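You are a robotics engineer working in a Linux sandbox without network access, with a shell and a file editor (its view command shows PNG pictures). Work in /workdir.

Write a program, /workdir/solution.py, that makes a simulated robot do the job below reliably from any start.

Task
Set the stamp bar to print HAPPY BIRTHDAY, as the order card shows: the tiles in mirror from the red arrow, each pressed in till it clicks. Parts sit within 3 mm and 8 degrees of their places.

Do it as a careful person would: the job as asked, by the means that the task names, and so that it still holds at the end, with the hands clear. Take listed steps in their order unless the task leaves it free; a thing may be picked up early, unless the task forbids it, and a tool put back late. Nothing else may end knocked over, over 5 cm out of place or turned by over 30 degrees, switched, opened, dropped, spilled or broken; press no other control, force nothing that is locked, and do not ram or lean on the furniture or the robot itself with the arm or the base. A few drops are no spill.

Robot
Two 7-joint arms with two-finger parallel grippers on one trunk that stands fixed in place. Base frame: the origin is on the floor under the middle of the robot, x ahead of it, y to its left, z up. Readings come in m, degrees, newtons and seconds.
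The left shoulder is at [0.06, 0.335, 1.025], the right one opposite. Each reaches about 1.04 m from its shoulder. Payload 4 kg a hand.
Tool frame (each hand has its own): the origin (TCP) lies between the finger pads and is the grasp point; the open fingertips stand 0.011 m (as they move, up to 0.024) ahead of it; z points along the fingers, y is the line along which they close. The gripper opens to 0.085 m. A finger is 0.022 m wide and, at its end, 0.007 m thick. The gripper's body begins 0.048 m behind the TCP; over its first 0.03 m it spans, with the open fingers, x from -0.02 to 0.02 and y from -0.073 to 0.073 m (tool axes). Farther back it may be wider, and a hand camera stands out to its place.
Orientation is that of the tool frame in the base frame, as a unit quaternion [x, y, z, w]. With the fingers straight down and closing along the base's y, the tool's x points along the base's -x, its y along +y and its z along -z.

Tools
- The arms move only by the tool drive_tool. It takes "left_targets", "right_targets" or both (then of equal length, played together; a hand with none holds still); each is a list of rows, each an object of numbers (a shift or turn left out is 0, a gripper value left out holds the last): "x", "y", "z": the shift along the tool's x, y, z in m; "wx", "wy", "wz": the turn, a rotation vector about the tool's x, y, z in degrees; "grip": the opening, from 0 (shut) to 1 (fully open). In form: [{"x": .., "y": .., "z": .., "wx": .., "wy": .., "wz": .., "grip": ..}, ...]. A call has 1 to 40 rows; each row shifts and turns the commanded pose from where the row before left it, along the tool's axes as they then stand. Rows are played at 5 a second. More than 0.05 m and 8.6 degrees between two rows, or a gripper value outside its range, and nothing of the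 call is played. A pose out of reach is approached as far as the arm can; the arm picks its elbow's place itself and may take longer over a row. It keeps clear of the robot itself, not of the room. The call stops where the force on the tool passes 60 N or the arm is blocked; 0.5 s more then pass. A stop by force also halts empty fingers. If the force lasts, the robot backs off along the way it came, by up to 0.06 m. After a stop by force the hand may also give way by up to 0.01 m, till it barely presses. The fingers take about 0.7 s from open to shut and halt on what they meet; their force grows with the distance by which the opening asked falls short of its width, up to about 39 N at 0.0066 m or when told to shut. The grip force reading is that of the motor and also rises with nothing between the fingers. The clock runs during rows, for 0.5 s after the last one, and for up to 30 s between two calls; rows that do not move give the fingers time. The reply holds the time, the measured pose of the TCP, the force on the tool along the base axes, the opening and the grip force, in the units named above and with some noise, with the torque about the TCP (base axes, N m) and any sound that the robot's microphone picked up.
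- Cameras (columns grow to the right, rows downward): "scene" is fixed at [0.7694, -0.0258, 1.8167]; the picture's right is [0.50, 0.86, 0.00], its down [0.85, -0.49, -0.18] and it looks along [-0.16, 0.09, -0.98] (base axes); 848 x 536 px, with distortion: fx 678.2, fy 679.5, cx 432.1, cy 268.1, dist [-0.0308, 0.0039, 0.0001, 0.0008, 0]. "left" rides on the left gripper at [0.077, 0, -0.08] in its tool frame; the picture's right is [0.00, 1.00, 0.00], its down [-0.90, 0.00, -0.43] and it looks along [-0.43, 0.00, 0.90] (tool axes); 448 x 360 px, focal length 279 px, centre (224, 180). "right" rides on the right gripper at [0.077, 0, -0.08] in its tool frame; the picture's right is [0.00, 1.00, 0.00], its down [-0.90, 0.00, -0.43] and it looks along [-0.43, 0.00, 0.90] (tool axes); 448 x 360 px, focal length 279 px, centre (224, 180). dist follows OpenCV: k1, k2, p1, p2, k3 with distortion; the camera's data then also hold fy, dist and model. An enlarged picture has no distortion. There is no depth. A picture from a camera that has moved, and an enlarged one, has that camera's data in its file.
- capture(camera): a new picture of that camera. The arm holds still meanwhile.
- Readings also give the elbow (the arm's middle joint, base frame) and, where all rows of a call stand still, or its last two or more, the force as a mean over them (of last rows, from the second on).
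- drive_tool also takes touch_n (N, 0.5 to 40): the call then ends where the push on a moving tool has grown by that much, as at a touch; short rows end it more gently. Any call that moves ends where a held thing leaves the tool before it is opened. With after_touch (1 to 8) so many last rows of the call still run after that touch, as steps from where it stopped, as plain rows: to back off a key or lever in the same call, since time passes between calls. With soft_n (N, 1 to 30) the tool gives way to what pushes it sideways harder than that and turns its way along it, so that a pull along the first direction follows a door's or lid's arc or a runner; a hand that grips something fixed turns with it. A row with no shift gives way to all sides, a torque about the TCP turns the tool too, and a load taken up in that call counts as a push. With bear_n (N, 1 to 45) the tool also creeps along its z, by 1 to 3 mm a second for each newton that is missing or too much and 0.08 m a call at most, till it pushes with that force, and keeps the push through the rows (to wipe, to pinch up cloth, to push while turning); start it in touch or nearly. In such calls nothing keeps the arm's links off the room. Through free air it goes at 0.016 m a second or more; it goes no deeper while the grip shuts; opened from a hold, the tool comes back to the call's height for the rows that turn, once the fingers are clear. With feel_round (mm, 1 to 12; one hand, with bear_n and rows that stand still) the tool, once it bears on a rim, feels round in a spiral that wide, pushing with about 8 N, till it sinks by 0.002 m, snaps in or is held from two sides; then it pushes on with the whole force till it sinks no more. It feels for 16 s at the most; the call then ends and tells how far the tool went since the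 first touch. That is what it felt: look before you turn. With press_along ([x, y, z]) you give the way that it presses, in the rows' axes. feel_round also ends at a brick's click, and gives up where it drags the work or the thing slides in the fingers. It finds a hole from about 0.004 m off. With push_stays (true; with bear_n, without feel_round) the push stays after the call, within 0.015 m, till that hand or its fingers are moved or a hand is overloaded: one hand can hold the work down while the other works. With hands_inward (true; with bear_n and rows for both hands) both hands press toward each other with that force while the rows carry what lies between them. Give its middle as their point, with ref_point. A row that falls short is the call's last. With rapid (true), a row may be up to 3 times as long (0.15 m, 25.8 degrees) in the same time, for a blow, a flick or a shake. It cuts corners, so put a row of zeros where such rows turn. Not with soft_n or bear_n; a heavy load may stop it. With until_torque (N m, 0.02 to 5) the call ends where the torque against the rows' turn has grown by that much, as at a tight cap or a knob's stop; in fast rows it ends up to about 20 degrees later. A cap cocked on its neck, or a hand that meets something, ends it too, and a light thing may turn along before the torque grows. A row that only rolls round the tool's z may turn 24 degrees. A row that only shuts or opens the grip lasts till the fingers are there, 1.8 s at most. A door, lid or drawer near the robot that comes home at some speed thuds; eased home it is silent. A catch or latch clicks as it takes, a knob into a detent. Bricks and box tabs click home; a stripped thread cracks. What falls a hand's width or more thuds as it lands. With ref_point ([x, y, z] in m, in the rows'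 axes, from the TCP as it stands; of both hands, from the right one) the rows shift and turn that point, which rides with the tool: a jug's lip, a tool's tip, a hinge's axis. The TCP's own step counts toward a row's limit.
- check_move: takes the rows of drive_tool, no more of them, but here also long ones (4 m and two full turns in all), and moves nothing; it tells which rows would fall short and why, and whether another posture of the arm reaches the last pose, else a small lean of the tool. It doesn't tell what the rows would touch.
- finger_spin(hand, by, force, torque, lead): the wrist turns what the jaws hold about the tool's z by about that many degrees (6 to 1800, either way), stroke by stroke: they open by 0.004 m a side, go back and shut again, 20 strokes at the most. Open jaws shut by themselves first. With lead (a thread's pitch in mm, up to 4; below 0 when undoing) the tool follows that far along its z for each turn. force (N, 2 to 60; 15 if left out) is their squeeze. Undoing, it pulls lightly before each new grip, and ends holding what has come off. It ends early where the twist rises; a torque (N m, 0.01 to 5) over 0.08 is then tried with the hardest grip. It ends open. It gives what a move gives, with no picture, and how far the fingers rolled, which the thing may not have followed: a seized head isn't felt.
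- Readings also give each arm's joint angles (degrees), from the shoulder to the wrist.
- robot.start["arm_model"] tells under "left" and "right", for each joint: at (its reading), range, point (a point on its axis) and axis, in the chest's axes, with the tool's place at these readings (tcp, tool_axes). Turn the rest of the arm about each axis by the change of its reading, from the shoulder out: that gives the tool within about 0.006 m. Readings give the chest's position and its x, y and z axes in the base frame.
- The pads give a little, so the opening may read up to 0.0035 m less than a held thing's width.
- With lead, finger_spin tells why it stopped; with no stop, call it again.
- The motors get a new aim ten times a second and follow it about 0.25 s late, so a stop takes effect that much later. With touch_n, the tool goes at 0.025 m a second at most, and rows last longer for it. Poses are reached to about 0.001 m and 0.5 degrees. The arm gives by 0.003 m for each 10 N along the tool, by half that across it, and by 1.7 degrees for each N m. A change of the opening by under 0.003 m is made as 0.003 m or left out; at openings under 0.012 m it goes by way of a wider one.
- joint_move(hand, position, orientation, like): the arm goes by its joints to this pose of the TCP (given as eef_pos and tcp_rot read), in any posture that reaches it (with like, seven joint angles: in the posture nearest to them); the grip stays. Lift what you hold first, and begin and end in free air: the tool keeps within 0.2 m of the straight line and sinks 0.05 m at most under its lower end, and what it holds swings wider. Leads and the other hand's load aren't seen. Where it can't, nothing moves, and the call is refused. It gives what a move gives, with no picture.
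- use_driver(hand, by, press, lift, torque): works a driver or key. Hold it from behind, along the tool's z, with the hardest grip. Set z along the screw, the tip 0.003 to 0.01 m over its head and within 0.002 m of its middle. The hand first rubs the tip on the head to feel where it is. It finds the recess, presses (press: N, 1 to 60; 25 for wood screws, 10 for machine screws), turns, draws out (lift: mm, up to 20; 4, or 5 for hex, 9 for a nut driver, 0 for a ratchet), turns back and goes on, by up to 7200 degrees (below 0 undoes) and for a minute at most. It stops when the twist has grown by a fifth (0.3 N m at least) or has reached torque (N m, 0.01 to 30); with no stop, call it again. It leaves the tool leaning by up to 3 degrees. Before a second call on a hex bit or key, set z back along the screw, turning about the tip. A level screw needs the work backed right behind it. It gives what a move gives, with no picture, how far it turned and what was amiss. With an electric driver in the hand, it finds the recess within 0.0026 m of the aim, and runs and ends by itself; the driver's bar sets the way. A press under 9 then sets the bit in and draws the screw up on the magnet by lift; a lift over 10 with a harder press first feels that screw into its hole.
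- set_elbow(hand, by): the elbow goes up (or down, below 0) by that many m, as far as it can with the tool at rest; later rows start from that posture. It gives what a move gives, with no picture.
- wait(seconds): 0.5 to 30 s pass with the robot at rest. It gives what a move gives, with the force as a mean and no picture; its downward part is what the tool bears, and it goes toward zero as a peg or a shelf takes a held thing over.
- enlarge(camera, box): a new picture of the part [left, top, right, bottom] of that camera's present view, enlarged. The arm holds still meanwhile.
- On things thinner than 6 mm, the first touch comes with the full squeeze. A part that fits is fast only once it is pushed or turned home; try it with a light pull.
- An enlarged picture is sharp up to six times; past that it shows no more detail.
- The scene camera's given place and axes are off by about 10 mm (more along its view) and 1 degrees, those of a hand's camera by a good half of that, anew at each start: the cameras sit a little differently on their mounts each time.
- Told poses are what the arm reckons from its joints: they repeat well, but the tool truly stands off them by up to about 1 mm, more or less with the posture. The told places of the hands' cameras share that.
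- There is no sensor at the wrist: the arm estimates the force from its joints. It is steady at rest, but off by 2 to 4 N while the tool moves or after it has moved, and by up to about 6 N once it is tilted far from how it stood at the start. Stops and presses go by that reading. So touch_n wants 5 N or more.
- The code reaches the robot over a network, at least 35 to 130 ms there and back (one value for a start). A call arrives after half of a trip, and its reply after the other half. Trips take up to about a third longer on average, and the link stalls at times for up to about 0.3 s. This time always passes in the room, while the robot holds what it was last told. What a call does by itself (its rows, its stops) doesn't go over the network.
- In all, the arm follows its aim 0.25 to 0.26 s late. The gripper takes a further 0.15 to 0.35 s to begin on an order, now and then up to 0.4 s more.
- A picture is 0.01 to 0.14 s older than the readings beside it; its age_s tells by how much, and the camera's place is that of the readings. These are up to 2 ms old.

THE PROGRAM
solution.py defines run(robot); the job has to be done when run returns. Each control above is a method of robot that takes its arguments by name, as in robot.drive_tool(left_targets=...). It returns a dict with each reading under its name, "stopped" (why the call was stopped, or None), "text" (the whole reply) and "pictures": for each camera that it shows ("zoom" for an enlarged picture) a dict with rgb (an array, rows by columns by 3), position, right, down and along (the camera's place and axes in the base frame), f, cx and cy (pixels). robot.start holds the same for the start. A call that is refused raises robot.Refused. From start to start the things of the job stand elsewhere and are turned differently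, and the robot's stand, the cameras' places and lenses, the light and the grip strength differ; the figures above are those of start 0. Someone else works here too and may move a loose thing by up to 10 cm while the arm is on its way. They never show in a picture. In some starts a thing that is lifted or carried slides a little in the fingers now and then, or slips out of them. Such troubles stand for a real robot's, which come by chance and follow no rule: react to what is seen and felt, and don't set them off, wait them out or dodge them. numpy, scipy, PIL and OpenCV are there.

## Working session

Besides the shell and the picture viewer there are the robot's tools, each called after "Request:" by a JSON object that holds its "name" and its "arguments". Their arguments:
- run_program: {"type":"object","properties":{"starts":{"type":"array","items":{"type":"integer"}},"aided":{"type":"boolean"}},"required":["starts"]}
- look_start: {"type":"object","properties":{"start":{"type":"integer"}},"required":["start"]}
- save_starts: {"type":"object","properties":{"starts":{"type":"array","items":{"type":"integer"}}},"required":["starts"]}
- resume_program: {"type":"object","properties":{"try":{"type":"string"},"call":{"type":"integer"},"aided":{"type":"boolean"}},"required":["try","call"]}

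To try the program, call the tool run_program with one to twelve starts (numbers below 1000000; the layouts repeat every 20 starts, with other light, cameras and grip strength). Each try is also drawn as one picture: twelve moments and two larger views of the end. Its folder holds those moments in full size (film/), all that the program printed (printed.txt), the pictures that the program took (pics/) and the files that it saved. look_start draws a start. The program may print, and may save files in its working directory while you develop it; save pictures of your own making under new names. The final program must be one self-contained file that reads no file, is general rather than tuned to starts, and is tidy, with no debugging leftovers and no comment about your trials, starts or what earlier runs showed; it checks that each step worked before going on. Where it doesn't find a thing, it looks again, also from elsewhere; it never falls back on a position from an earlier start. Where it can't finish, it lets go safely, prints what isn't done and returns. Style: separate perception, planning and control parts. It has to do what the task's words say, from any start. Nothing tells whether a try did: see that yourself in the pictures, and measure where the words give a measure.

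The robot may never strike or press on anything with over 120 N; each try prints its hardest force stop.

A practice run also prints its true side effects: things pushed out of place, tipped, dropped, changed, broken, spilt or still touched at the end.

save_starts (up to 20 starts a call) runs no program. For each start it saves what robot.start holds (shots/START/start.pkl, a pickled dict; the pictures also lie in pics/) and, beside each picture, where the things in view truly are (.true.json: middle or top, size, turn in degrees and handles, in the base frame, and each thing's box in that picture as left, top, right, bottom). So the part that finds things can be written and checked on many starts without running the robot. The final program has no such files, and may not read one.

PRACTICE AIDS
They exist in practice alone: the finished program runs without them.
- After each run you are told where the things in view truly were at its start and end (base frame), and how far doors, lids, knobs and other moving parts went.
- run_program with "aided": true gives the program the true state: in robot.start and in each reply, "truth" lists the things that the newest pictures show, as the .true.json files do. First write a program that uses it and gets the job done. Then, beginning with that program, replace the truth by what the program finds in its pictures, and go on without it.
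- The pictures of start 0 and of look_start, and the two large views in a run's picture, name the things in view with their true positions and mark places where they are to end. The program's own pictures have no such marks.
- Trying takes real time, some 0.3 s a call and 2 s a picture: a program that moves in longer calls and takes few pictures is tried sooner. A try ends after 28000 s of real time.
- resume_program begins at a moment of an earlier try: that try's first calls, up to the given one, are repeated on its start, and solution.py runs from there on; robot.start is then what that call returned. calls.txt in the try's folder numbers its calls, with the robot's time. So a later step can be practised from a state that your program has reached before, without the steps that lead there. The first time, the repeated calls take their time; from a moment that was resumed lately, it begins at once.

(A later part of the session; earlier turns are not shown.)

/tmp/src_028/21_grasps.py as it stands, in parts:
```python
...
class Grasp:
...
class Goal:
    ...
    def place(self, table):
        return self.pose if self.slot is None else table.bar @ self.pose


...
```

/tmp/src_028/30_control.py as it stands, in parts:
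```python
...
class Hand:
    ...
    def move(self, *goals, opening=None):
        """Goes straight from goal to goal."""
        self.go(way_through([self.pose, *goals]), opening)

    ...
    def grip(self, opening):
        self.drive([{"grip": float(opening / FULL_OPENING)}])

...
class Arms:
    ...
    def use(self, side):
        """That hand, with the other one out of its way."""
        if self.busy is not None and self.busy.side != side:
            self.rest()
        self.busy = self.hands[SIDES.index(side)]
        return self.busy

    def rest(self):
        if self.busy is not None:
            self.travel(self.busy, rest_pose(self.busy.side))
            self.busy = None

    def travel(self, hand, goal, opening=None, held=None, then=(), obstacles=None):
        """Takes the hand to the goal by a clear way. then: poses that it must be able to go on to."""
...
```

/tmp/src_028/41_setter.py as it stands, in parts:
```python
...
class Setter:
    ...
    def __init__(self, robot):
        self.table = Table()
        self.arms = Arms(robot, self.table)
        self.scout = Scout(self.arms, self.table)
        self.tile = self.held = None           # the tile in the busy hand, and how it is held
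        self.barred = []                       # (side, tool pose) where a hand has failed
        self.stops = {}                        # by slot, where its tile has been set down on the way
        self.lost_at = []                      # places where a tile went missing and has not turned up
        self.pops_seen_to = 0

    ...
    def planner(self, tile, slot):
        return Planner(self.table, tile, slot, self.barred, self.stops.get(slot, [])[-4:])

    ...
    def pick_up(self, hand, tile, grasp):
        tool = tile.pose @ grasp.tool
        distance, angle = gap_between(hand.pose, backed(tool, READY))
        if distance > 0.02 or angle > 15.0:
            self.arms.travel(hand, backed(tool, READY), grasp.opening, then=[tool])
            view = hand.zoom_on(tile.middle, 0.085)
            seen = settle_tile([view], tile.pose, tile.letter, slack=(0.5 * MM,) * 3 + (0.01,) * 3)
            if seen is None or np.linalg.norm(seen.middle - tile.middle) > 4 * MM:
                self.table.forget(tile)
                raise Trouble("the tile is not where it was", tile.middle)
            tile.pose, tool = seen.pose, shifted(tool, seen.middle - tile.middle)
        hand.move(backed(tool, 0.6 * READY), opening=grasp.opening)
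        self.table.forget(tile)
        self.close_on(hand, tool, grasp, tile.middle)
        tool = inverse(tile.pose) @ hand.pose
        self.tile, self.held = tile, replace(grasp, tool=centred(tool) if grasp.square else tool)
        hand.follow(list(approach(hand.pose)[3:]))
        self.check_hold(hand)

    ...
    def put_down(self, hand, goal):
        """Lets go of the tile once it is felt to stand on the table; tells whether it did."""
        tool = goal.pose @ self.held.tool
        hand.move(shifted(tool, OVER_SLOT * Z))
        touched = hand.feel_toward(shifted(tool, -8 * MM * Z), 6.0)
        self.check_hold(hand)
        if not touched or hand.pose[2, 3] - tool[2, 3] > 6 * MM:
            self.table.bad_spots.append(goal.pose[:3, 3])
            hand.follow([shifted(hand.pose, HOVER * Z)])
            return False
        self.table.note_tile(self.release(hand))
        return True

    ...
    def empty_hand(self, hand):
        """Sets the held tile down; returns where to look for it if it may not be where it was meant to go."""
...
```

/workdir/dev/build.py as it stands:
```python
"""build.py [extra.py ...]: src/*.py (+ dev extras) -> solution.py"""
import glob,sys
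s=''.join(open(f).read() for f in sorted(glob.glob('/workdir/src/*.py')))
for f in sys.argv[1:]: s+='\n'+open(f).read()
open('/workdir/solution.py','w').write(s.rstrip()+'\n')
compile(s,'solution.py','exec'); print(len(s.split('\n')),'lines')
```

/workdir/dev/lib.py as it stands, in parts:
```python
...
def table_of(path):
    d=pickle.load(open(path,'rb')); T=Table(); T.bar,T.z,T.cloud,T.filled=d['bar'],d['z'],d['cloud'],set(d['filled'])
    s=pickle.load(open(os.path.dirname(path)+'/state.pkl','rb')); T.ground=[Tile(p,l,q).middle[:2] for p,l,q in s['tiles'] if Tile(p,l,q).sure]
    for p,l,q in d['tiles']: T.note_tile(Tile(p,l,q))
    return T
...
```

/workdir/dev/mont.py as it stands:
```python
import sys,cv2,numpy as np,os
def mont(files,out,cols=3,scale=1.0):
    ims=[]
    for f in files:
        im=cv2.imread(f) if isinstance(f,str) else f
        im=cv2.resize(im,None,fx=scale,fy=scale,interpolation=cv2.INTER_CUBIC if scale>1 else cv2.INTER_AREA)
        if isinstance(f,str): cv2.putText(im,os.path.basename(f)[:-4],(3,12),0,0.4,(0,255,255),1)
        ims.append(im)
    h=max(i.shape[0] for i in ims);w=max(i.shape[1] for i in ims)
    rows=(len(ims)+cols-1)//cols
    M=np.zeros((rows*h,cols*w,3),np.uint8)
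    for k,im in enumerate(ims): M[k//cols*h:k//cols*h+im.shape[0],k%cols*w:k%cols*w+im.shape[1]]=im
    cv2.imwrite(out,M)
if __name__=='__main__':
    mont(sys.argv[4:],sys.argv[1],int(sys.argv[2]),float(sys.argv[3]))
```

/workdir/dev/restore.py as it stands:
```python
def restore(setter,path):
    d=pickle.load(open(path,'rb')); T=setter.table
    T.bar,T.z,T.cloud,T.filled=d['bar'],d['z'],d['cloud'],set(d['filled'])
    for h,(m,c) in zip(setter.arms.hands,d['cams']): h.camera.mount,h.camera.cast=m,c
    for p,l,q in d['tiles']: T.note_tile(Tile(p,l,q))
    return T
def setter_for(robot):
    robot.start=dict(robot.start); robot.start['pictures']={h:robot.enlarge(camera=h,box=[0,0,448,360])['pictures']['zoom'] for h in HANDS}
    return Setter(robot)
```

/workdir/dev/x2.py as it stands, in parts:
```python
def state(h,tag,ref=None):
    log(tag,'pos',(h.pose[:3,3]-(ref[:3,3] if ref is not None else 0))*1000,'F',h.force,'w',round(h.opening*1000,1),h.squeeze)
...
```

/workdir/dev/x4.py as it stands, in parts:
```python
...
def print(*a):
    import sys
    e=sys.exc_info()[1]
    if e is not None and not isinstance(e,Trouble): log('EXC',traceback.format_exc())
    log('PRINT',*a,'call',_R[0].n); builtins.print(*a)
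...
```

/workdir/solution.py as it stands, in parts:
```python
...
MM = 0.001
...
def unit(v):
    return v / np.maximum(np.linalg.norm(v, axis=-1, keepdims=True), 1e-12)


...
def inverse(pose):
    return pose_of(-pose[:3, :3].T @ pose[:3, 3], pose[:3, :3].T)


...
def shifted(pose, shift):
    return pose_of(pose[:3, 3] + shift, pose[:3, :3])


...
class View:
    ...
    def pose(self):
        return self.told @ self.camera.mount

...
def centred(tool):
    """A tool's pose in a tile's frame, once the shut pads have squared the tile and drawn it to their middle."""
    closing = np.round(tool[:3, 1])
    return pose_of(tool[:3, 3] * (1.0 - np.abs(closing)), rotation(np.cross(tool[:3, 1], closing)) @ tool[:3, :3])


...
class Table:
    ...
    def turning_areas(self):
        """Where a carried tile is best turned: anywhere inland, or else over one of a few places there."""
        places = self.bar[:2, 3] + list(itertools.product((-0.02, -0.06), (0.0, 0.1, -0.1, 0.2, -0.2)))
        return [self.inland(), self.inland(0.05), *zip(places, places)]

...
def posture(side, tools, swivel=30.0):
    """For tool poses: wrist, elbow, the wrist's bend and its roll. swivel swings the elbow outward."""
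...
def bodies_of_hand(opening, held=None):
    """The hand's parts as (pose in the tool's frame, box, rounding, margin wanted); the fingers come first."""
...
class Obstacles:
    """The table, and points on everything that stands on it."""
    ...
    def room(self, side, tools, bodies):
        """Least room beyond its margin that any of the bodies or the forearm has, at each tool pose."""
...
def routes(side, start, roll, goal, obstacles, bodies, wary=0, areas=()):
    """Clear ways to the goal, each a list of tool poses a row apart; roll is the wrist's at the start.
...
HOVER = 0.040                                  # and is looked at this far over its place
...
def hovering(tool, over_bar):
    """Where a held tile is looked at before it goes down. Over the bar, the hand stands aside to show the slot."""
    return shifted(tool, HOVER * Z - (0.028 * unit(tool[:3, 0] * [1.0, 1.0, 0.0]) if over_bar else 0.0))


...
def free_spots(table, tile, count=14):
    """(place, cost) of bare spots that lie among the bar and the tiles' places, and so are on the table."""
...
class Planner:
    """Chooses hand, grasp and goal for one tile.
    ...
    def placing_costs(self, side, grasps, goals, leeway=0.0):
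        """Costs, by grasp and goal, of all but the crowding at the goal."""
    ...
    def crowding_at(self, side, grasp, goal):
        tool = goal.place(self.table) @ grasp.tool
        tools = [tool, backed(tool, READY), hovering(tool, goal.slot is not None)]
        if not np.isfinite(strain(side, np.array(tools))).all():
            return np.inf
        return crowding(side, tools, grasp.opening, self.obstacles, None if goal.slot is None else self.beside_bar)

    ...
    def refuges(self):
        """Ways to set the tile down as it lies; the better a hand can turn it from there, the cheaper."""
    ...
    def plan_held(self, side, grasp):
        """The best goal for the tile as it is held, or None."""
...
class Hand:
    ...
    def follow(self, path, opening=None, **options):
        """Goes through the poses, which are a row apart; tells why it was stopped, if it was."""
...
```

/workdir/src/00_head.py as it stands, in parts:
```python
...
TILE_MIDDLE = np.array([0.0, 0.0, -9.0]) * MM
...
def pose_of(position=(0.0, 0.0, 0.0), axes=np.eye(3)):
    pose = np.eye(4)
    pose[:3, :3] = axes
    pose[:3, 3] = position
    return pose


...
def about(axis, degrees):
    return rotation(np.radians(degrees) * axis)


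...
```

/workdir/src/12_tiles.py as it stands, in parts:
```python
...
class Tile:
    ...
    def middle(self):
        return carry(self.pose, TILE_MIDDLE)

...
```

View /workdir/dev/m2.png

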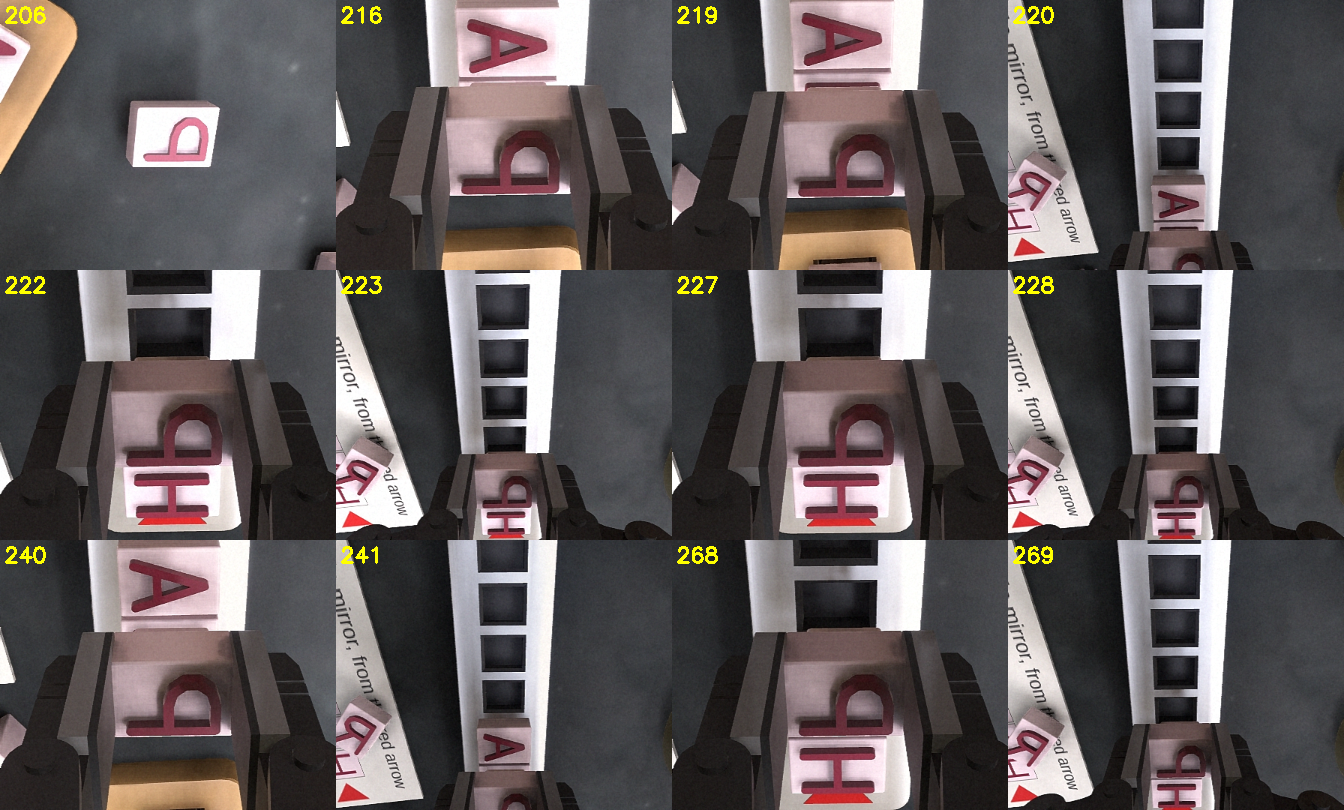

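View /workdir/runs/034_start318/hand.png

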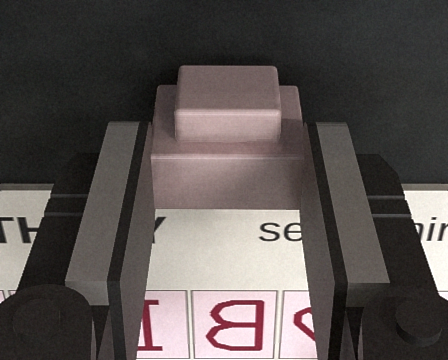

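```bash
cd /workdir && python - <<'E'
p='src/41_setter.py'; s=open(p).read()
def rep(a,b):
    global s
    assert s.count(a)==1,a; s=s.replace(a,b)
rep('''        """Lets go of the tile once it is felt to stand on the table; tells whether it did."""
''','''        """Lets go of the tile once it is felt to stand on the table; tells whether it did.

        An early touch means that something lies there, unless it is the same at three spots in a row:
        then it is the tile that has slid down in the fingers.
        """
''')
rep('''        if not touched or hand.pose[2, 3] - tool[2, 3] > 6 * MM:
            self.table.bad_spots.append(goal.pose[:3, 3])
            hand.follow([shifted(hand.pose, HOVER * Z)])
            return False
''','''        self.landings.append(hand.pose[2, 3] - tool[2, 3])
        if touched and len(self.landings) > 2 and np.ptp(self.landings[-3:]) < 2.5 * MM:
            del self.table.bad_spots[-2:]
            self.held = replace(self.held, tool=inverse(goal.pose) @ hand.pose)
        elif not touched or self.landings[-1] > 6 * MM:
            self.table.bad_spots.append(goal.pose[:3, 3])
            hand.follow([shifted(hand.pose, HOVER * Z)])
            return False
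''')
rep('''        self.barred = []                       # (side''','''        self.landings = []                     # how early that tile has touched down, spot by spot
        self.barred = []                       # (side''')
rep('''        self.tile, self.held = tile, replace(grasp, tool=centred(tool) if grasp.square else tool)
''','''        self.tile, self.held = tile, replace(grasp, tool=centred(tool) if grasp.square else tool)
        self.landings = []
''')
open(p,'w').write(s)
E
cat dev/restore.py; grep -n "def table_of" -A8 dev/lib.py; ls runs/031_start218/state*
```

```text
def restore(setter,path):
    d=pickle.load(open(path,'rb')); T=setter.table
    T.bar,T.z,T.cloud,T.filled=d['bar'],d['z'],d['cloud'],set(d['filled'])
    for h,(m,c) in zip(setter.arms.hands,d['cams']): h.camera.mount,h.camera.cast=m,c
    for p,l,q in d['tiles']: T.note_tile(Tile(p,l,q))
    return T
def setter_for(robot):
    robot.start=dict(robot.start); robot.start['pictures']={h:robot.enlarge(camera=h,box=[0,0,448,360])['pictures']['zoom'] for h in HANDS}
    return Setter(robot)
65:def table_of(path):
66-    d=pickle.load(open(path,'rb')); T=Table(); T.bar,T.z,T.cloud,T.filled=d['bar'],d['z'],d['cloud'],set(d['filled'])
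67-    s=pickle.load(open(os.path.dirname(path)+'/state.pkl','rb')); T.ground=[Tile(p,l,q).middle[:2] for p,l,q in s['tiles'] if Tile(p,l,q).sure]
68-    for p,l,q in d['tiles']: T.note_tile(Tile(p,l,q))
69-    return T
70-def lying(T,xy,axes):
71-    pose=pose_of([0,0,0],axes); pose=shifted(pose,np.append(xy-carry(pose,TILE_MIDDLE)[:2],T.z-lowest_point(pose))); return pose
72-def ptxt(p,t,T): return p and f'side {p.side:.0f} cost {p.cost:.1f} {"slot" if p.goal.slot is not None else p.goal.pose[:2,3].round(2)} {gtxt(p.grasp.tool) if p.grasp.square else "ROUGH"} tilt {tilt_of(t.pose@p.grasp.tool):.0f}/{tilt_of(p.goal.place(T)@p.grasp.tool):.0f} goalcost {p.goal.cost:.1f}'
73-
runs/031_start218/state.pkl
```

```bash
cd /workdir && python - <<'E'
import pickle,numpy as np
d=pickle.load(open('runs/031_start218/state.pkl','rb')); print(d['bar'][:3,3].round(4),d['z'],d['filled'],len(d['tiles']))
E
cat > dev/x9.py <<'E'
import pickle
exec(open('/workdir/dev/restore.py').read())
def run(robot):
    s=setter_for(robot); T=restore(s,'/workdir/runs/031_start218/state.pkl')
    T.filled=set(range(12)); T.tiles=[t for t in T.tiles if np.linalg.norm(t.middle[:2]-[.468,-.017])<.02 or t.letter in tuple('VMLE')]
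    hand=s.arms.use(1.0); axes=about(Z,-90)@about(Y,90); axes=np.column_stack([np.cross(hand.pose[:3,1],[-1,0,0]),hand.pose[:3,1],[-1,0,0]]); axes=Rotation.from_matrix(axes).as_matrix()
    pose=pose_of(np.array([.554,.022,.779])-axes@TILE_MIDDLE,axes)
    s.tile=Tile(pose,None,1.0,True); s.held=Grasp(inverse(pose)@hand.pose,.027,0,False)
    hand.follow([shifted(hand.pose,HOVER*Z)])
    print('place',s.empty_hand(hand),'landings',np.round(s.landings,4),'bad',T.bad_spots,'held',s.held,'noted',T.tiles[-1].middle.round(4))
    s.arms.rest()
E
python dev/build.py dev/x9.py
```

```text
[0.6183 0.0398 0.7798] 0.7602633348870055 set() 18
2802 lines
```

Request:
{"name": "resume_program", "arguments": {"try": "033_start318", "call": 533}}

```text
start 318: the program ran to its end; ended at 980 s after 8 calls; force stops 0; side effects: none; picture: runs/035_start318/film.png
truly, at the start (base frame, m): stamp bar middle [0.618, 0.04, 0.769], turned -92.0 degrees; stamp tile middle [0.673, 0.37, 0.771], turned 6.0 degrees; stamp tile middle [0.496, 0.448, 0.771], turned -90.0 degrees; stamp tile middle [0.614, -0.36, 0.771], turned -44.0 degrees; stamp tile middle [0.452, -0.13, 0.771], turned 28.0 degrees; stamp tile middle [0.468, -0.017, 0.773], turned 11.0 degrees; stamp tile middle [0.506, -0.104, 0.773], turned -116.0 degrees; stamp tile middle [0.47, 0.027, 0.773], turned -177.0 degrees; stamp tile middle [0.468, 0.2, 0.773], turned -72.0 degrees; stamp tile middle [0.675, -0.306, 0.771], turned 127.0 degrees; stamp tile middle [0.527, -0.374, 0.771], turned 154.0 degrees; stamp tile middle [0.561, 0.464, 0.771], turned -135.0 degrees; stamp tile middle [0.505, 0.119, 0.773], turned -120.0 degrees; stamp tile middle [0.528, 0.033, 0.773], turned 68.0 degrees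; stamp tile middle [0.74, -0.235, 0.771], turned 114.0 degrees; stamp tile middle [0.55, -0.307, 0.777], turned -90.0 degrees
truly, at the end (base frame, m): stamp bar middle [0.619, 0.039, 0.769], turned -92.0 degrees; stamp tile middle [0.614, -0.079, 0.783], turned -92.0 degrees; stamp tile middle [0.616, -0.036, 0.783], turned -92.0 degrees; stamp tile middle [0.615, -0.058, 0.783], turned -92.0 degrees; stamp tile middle [0.468, -0.017, 0.773], turned 11.0 degrees; stamp tile middle [0.617, 0.007, 0.783], turned -92.0 degrees; stamp tile middle [0.618, 0.029, 0.783], turned -92.0 degrees; stamp tile middle [0.619, 0.05, 0.783], turned 88.0 degrees; stamp tile middle [0.62, 0.072, 0.783], turned -92.0 degrees; stamp tile middle [0.621, 0.093, 0.783], turned -92.0 degrees; stamp tile middle [0.613, -0.101, 0.783], turned 88.0 degrees; stamp tile middle [0.556, 0.022, 0.77], turned -9.0 degrees; stamp tile middle [0.617, -0.014, 0.783], turned -92.0 degrees; stamp tile middle [0.492, 0.263, 0.777], turned -90.0 degrees; stamp tile middle [0.55, 0.315, 0.777], turned -90.0 degrees; stamp tile middle [0.55, -0.307, 0.777], turned -90.0 degrees
setting the tile aside: there is no place for the tile in hand
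place [0.55307684 0.02219996 0.77910462] landings [] bad [] held None noted [ 0.4678 -0.0189  0.7695]
```

```bash
cd /workdir && cp dev/clean_v1.py solution.py && cat > dev/t.py <<'E'
exec(open('/workdir/dev/lib.py').read())
T=table_of('runs/031_start218/state.pkl'); T.filled=set(range(12)); T.tiles=[t for t in T.tiles if np.linalg.norm(t.middle[:2]-[.468,-.017])<.02 or t.letter in tuple('VMLE')]
import json
c=json.load(open(sorted(glob.glob('runs/034_start318/pics/*zoom.json'))[-1])); print(c)
y=np.array(c['right']); z=unit(np.array([-.1,0,-.995])); y=unit(y-z*(y@z)); H=pose_of([0.5563,0.0224,0.8007],np.column_stack([np.cross(y,z),y,z]))
axes=Rotation.from_matrix(np.column_stack([np.cross(y,[-1,0,0]),y,[-1,0,0]])).as_matrix()
pose=pose_of(np.array([.554,.022,.779])-axes@TILE_MIDDLE,axes); tile=Tile(pose,None,1.0,True); held=Grasp(inverse(pose)@H,.027,0,False)
P=Planner(T,tile,None); print(len(free_spots(T,tile)), tile.lowest); G=P.refuges(); print(len(G),min(g.cost for g in G))
C=P.placing_costs(1.0,[held],G,.002)[0]; print(np.sort(C)[:5]); print([round(P.crowding_at(1.0,held,G[k]),1) for k in np.argsort(C)[:10]])
g=G[np.argmin(C)]; t=g.pose@held.tool; print(t.round(3)); print([round(P.obstacles.room(1.0,t,[b])[0],4) for b in bodies_of_hand(held.opening)])
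print(P.plan_held(1.0,held))
E
python dev/t.py 2>&1 | cut -c1-260
```

```text
{'position': [0.6414, 0.0226, 0.8721], 'right': [0.0027, -1.0, 0.0043], 'down': [-0.8519, -0.0, 0.5239], 'along': [-0.5238, -0.0052, -0.8519], 'f': 693.5, 'cx': 224.0, 'cy': 24.8, 'age_s': 0.036}
14 0.7689969517779973
168 42.23904037334806
[42.2712 42.2712 42.2712 42.2712 42.2712]
[np.float64(0.2), np.float64(1.3), np.float64(1.9), np.float64(0.2), np.float64(1.9), np.float64(1.0), np.float64(0.6), np.float64(1.1), np.float64(0.2), np.float64(1.4)]
[[ 0.995  0.002 -0.1    0.559]
 [ 0.002 -1.    -0.     0.036]
 [-0.1   -0.    -0.995  0.792]
 [ 0.     0.     0.     1.   ]]
[np.float64(0.0075), np.float64(0.015), np.float64(0.0075), np.float64(0.015), np.float64(0.0275), np.float64(0.03), np.float64(0.03), np.float64(0.03), np.float64(0.03), np.float64(0.03), np.float64(0.03)]
Plan(side=1.0, grasp=Grasp(tool=array([[ 0.1   ,  0.    ,  0.995 , -0.0217],
       [-0.0011,  1.    ,  0.0001, -0.0004],
       [-0.995 , -0.0011,  0.1   , -0.0113],
       [ 0.    ,  0.    ,  0.    ,  1.    ]]), width=0.027, cost=0, square=False), goal=Goal(pose=array([[ 0.0001, -0.501 ,  0.8655,  0.548 ],
       [-0.0002,  0.8655,  0.501 ,  0.036 ],
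       [-1.    , -0.0002, -0.    ,  0.7703],
       [ 0.    ,  0.    ,  0.    ,  1.    ]]), slot=None, cost=np.float64(42.23904037334806)), cost=np.float64(42.474113431332796))
```

```bash
cd /workdir && tail -9 runs/035_start318/calls.txt; cat >> dev/t.py <<'E'
p=P.plan_held(1.0,held); start=shifted(H,HOVER*Z); tool=p.goal.pose@held.tool; g=hovering(tool,False); O=Obstacles(T)
print('roll',posture(1.0,start)[3],O.room(1.0,np.array([start,g]),held.bodies), len(list(itertools.islice(routes(1.0,start,posture(1.0,start)[3],g,O,held.bodies,0,T.turning_areas()),3))))
E
python dev/t.py | tail -1; tail -12 runs/035_start318/solution.py | cut -c1-200
```

```text
533 968.4 s drive_tool
534 968.5 s enlarge
535 968.6 s enlarge
536 969.6 s drive_tool
537 973.3 s drive_tool
538 974.7 s drive_tool
539 975.9 s drive_tool
540 976.0 s check_move
541 979.7 s drive_tool
roll -48.21458781579236 [0.03 0.03] 3

import pickle
exec(open('/workdir/dev/restore.py').read())
def run(robot):
    s=setter_for(robot); T=restore(s,'/workdir/runs/031_start218/state.pkl')
    T.filled=set(range(12)); T.tiles=[t for t in T.tiles if np.linalg.norm(t.middle[:2]-[.468,-.017])<.02 or t.letter in tuple('VMLE')]
    hand=s.arms.use(1.0); axes=about(Z,-90)@about(Y,90); axes=np.column_stack([np.cross(hand.pose[:3,1],[-1,0,0]),hand.pose[:3,1],[-1,0,0]]); axes=Rotation.from_matrix(axes).as_matrix()
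    pose=pose_of(np.array([.554,.022,.779])-axes@TILE_MIDDLE,axes)
    s.tile=Tile(pose,None,1.0,True); s.held=Grasp(inverse(pose)@hand.pose,.027,0,False)
    hand.follow([shifted(hand.pose,HOVER*Z)])
    print('place',s.empty_hand(hand),'landings',np.round(s.landings,4),'bad',T.bad_spots,'held',s.held,'noted',T.tiles[-1].middle.round(4))
    s.arms.rest()
```

```bash
cd /workdir && python - <<'E'
s=open('dev/x9.py').read()
s=s.replace("    hand.follow([shifted","""    P=s.planner(s.tile,None); G=P.refuges(); print('spots',len(free_spots(T,s.tile)),'goals',len(G),'ground',len(T.ground),'pose',hand.pose.round(3).tolist(),'open',hand.opening)
    C=P.placing_costs(1.0,[s.held],G,.002)[0]; print(np.sort(C)[:3],[P.crowding_at(1.0,s.held,G[k]) for k in np.argsort(C)[:3]], P.plan_held(1.0,s.held) is None, 'roll', hand.roll, hand.joints)
    ho=s.hover_over
    def hv(h,g):
        try: s.arms.travel(h,hovering(g.place(T)@s.held.tool,False),held=s.held,then=[g.place(T)@s.held.tool]); return True
        except Trouble as t: print('travel',t); return False
    s.hover_over=hv
    hand.follow([shifted""")
open('dev/x9.py','w').write(s)
E
python dev/build.py dev/x9.py
```

```text
2809 lines
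```

Request:
{"name": "resume_program", "arguments": {"try": "033_start318", "call": 533}}

```text
start 318: the program ran to its end; ended at 981 s after 8 calls; force stops 0; side effects: none; picture: runs/036_start318/film.png
truly, at the start (base frame, m): stamp bar middle [0.618, 0.04, 0.769], turned -92.0 degrees; stamp tile middle [0.673, 0.37, 0.771], turned 6.0 degrees; stamp tile middle [0.496, 0.448, 0.771], turned -90.0 degrees; stamp tile middle [0.614, -0.36, 0.771], turned -44.0 degrees; stamp tile middle [0.452, -0.13, 0.771], turned 28.0 degrees; stamp tile middle [0.468, -0.017, 0.773], turned 11.0 degrees; stamp tile middle [0.506, -0.104, 0.773], turned -116.0 degrees; stamp tile middle [0.47, 0.027, 0.773], turned -177.0 degrees; stamp tile middle [0.468, 0.2, 0.773], turned -72.0 degrees; stamp tile middle [0.675, -0.306, 0.771], turned 127.0 degrees; stamp tile middle [0.527, -0.374, 0.771], turned 154.0 degrees; stamp tile middle [0.561, 0.464, 0.771], turned -135.0 degrees; stamp tile middle [0.505, 0.119, 0.773], turned -120.0 degrees; stamp tile middle [0.528, 0.033, 0.773], turned 68.0 degrees; stamp tile middle [0.74, -0.235, 0.771], turned 114.0 degrees; stamp tile middle [0.55, -0.307, 0.777], turned -90.0 degrees
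truly, at the end (base frame, m): stamp bar middle [0.619, 0.039, 0.769], turned -92.0 degrees; stamp tile middle [0.614, -0.079, 0.783], turned -92.0 degrees; stamp tile middle [0.616, -0.036, 0.783], turned -92.0 degrees; stamp tile middle [0.615, -0.058, 0.783], turned -92.0 degrees; stamp tile middle [0.468, -0.017, 0.773], turned 11.0 degrees; stamp tile middle [0.617, 0.007, 0.783], turned -92.0 degrees; stamp tile middle [0.618, 0.029, 0.783], turned -92.0 degrees; stamp tile middle [0.619, 0.05, 0.783], turned 88.0 degrees; stamp tile middle [0.62, 0.072, 0.783], turned -92.0 degrees; stamp tile middle [0.621, 0.093, 0.783], turned -92.0 degrees; stamp tile middle [0.613, -0.101, 0.783], turned 88.0 degrees; stamp tile middle [0.557, 0.022, 0.77], turned -9.0 degrees; stamp tile middle [0.617, -0.014, 0.783], turned -92.0 degrees; stamp tile middle [0.492, 0.263, 0.777], turned -90.0 degrees; stamp tile middle [0.55, 0.315, 0.777], turned -90.0 degrees; stamp tile middle [0.55, -0.307, 0.777], turned -90.0 degrees
spots 14 goals 168 ground 18 pose [[0.995, 0.004, -0.104, 0.556], [0.004, -1.0, -0.004, 0.022], [-0.104, 0.004, -0.995, 0.791], [0.0, 0.0, 0.0, 1.0]] open 0.0289
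[42.27378688 42.27378688 42.27378688] [inf, inf, inf] True roll -11.5 [44.1, 57.4, 30.4, 67.9, -30.4, 67.8, -11.5]
setting the tile aside: there is no place for the tile in hand
place [0.55327684 0.02189996 0.77910462] landings [] bad [] held None noted [ 0.4678 -0.0189  0.7695]
```

Request:
{"name": "resume_program", "arguments": {"try": "033_start318", "call": 533, "aided": true}}

```text
start 318: the program ran to its end; ended at 981 s after 8 calls; force stops 0; side effects: none; picture: runs/037_start318/film.png
truly, at the start (base frame, m): stamp bar middle [0.618, 0.04, 0.769], turned -92.0 degrees; stamp tile middle [0.673, 0.37, 0.771], turned 6.0 degrees; stamp tile middle [0.496, 0.448, 0.771], turned -90.0 degrees; stamp tile middle [0.614, -0.36, 0.771], turned -44.0 degrees; stamp tile middle [0.452, -0.13, 0.771], turned 28.0 degrees; stamp tile middle [0.468, -0.017, 0.773], turned 11.0 degrees; stamp tile middle [0.506, -0.104, 0.773], turned -116.0 degrees; stamp tile middle [0.47, 0.027, 0.773], turned -177.0 degrees; stamp tile middle [0.468, 0.2, 0.773], turned -72.0 degrees; stamp tile middle [0.675, -0.306, 0.771], turned 127.0 degrees; stamp tile middle [0.527, -0.374, 0.771], turned 154.0 degrees; stamp tile middle [0.561, 0.464, 0.771], turned -135.0 degrees; stamp tile middle [0.505, 0.119, 0.773], turned -120.0 degrees; stamp tile middle [0.528, 0.033, 0.773], turned 68.0 degrees; stamp tile middle [0.74, -0.235, 0.771], turned 114.0 degrees; stamp tile middle [0.55, -0.307, 0.777], turned -90.0 degrees
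truly, at the end (base frame, m): stamp bar middle [0.619, 0.039, 0.769], turned -92.0 degrees; stamp tile middle [0.614, -0.079, 0.783], turned -92.0 degrees; stamp tile middle [0.616, -0.036, 0.783], turned -92.0 degrees; stamp tile middle [0.615, -0.058, 0.783], turned -92.0 degrees; stamp tile middle [0.468, -0.017, 0.773], turned 11.0 degrees; stamp tile middle [0.617, 0.007, 0.783], turned -92.0 degrees; stamp tile middle [0.618, 0.029, 0.783], turned -92.0 degrees; stamp tile middle [0.619, 0.05, 0.783], turned 88.0 degrees; stamp tile middle [0.62, 0.072, 0.783], turned -92.0 degrees; stamp tile middle [0.621, 0.093, 0.783], turned -92.0 degrees; stamp tile middle [0.613, -0.101, 0.783], turned 88.0 degrees; stamp tile middle [0.557, 0.022, 0.77], turned -9.0 degrees; stamp tile middle [0.617, -0.014, 0.783], turned -92.0 degrees; stamp tile middle [0.492, 0.263, 0.777], turned -90.0 degrees; stamp tile middle [0.55, 0.315, 0.777], turned -90.0 degrees; stamp tile middle [0.55, -0.307, 0.777], turned -90.0 degrees
spots 14 goals 168 ground 18 pose [[0.995, 0.004, -0.104, 0.556], [0.004, -1.0, -0.004, 0.022], [-0.104, 0.004, -0.995, 0.791], [0.0, 0.0, 0.0, 1.0]] open 0.0289
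[42.27378688 42.27378688 42.27378688] [inf, inf, inf] True roll -11.5 [44.1, 57.4, 30.4, 67.9, -30.4, 67.8, -11.5]
setting the tile aside: there is no place for the tile in hand
place [0.55317684 0.02189996 0.77910462] landings [] bad [] held None noted [ 0.4678 -0.0189  0.7695]
```

```bash
cd /workdir && cat > dev/x9.py <<'E'
import pickle
exec(open('/workdir/dev/restore.py').read())
def run(robot):
    s=setter_for(robot); T=restore(s,'/workdir/runs/031_start218/state.pkl')
    T.filled=set(range(12)); T.tiles=[t for t in T.tiles if np.linalg.norm(t.middle[:2]-[.468,-.017])<.02 or t.letter in tuple('VMLE')]
    hand=s.arms.use(1.0); axes=np.column_stack([np.cross(hand.pose[:3,1],[-1,0,0]),hand.pose[:3,1],[-1,0,0]]); axes=Rotation.from_matrix(axes).as_matrix()
    pose=pose_of(np.array([.556,.022,.770])-axes@TILE_MIDDLE,axes)
    s.tile=Tile(pose,None,1.0,True); s.held=Grasp(inverse(pose)@hand.pose,.027,0,False)
    hand.grip(.036); hand.move(shifted(hand.pose,.0085*Z)); hand.grip(0.0); print('regrip',hand.pose[:3,3].round(4),hand.opening)
    hand.follow([shifted(hand.pose,HOVER*Z)])
    print('place',s.empty_hand(hand),'landings',np.round(s.landings,4),'bad',T.bad_spots,'held',s.held,'noted',T.tiles[-1].middle.round(4))
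    s.arms.rest()
E
python dev/build.py dev/x9.py
```

```text
2803 lines
```

Request:
{"name": "resume_program", "arguments": {"try": "033_start318", "call": 533}}

```text
start 318: the program ran to its end; ended at 1009 s after 24 calls; force stops 0; side effects: none; picture: runs/038_start318/film.png
truly, at the start (base frame, m): stamp bar middle [0.618, 0.04, 0.769], turned -92.0 degrees; stamp tile middle [0.673, 0.37, 0.771], turned 6.0 degrees; stamp tile middle [0.496, 0.448, 0.771], turned -90.0 degrees; stamp tile middle [0.614, -0.36, 0.771], turned -44.0 degrees; stamp tile middle [0.452, -0.13, 0.771], turned 28.0 degrees; stamp tile middle [0.468, -0.017, 0.773], turned 11.0 degrees; stamp tile middle [0.506, -0.104, 0.773], turned -116.0 degrees; stamp tile middle [0.47, 0.027, 0.773], turned -177.0 degrees; stamp tile middle [0.468, 0.2, 0.773], turned -72.0 degrees; stamp tile middle [0.675, -0.306, 0.771], turned 127.0 degrees; stamp tile middle [0.527, -0.374, 0.771], turned 154.0 degrees; stamp tile middle [0.561, 0.464, 0.771], turned -135.0 degrees; stamp tile middle [0.505, 0.119, 0.773], turned -120.0 degrees; stamp tile middle [0.528, 0.033, 0.773], turned 68.0 degrees; stamp tile middle [0.74, -0.235, 0.771], turned 114.0 degrees; stamp tile middle [0.55, -0.307, 0.777], turned -90.0 degrees
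truly, at the end (base frame, m): stamp bar middle [0.619, 0.039, 0.769], turned -92.0 degrees; stamp tile middle [0.614, -0.079, 0.783], turned -92.0 degrees; stamp tile middle [0.616, -0.036, 0.783], turned -92.0 degrees; stamp tile middle [0.615, -0.058, 0.783], turned -92.0 degrees; stamp tile middle [0.468, -0.017, 0.773], turned 11.0 degrees; stamp tile middle [0.617, 0.007, 0.783], turned -92.0 degrees; stamp tile middle [0.618, 0.029, 0.783], turned -92.0 degrees; stamp tile middle [0.619, 0.05, 0.783], turned 88.0 degrees; stamp tile middle [0.62, 0.072, 0.783], turned -92.0 degrees; stamp tile middle [0.621, 0.093, 0.783], turned -92.0 degrees; stamp tile middle [0.613, -0.101, 0.783], turned 88.0 degrees; stamp tile middle [0.558, -0.048, 0.77], turned -6.0 degrees; stamp tile middle [0.617, -0.014, 0.783], turned -92.0 degrees; stamp tile middle [0.492, 0.263, 0.777], turned -90.0 degrees; stamp tile middle [0.55, 0.315, 0.777], turned -90.0 degrees; stamp tile middle [0.55, -0.307, 0.777], turned -90.0 degrees
regrip [0.5561 0.0224 0.7998] 0.0283
place None landings [0.009  0.0088 0.0089] bad [] held None noted [ 0.557  -0.048   0.7703]
```

```bash
cd /workdir && python dev/build.py && cp solution.py dev/clean_v2.py && diff dev/clean_v1.py solution.py; md5sum solution.py
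```

```text
2790 lines
2457a2458
>         self.landings = []                     # how early that tile has touched down, spot by spot
2593a2595
>         self.landings = []
2699c2701,2705
<         """Lets go of the tile once it is felt to stand on the table; tells whether it did."""
---
>         """Lets go of the tile once it is felt to stand on the table; tells whether it did.
> 
>         An early touch means that something lies there, unless it is the same at three spots in a row:
>         then it is the tile that has slid down in the fingers.
>         """
2704c2710,2714
<         if not touched or hand.pose[2, 3] - tool[2, 3] > 6 * MM:
---
>         self.landings.append(hand.pose[2, 3] - tool[2, 3])
>         if touched and len(self.landings) > 2 and np.ptp(self.landings[-3:]) < 2.5 * MM:
>             del self.table.bad_spots[-2:]
>             self.held = replace(self.held, tool=inverse(goal.pose) @ hand.pose)
>         elif not touched or self.landings[-1] > 6 * MM:
a30c63ec2546108a6069b11c253c0fa1  solution.py
```

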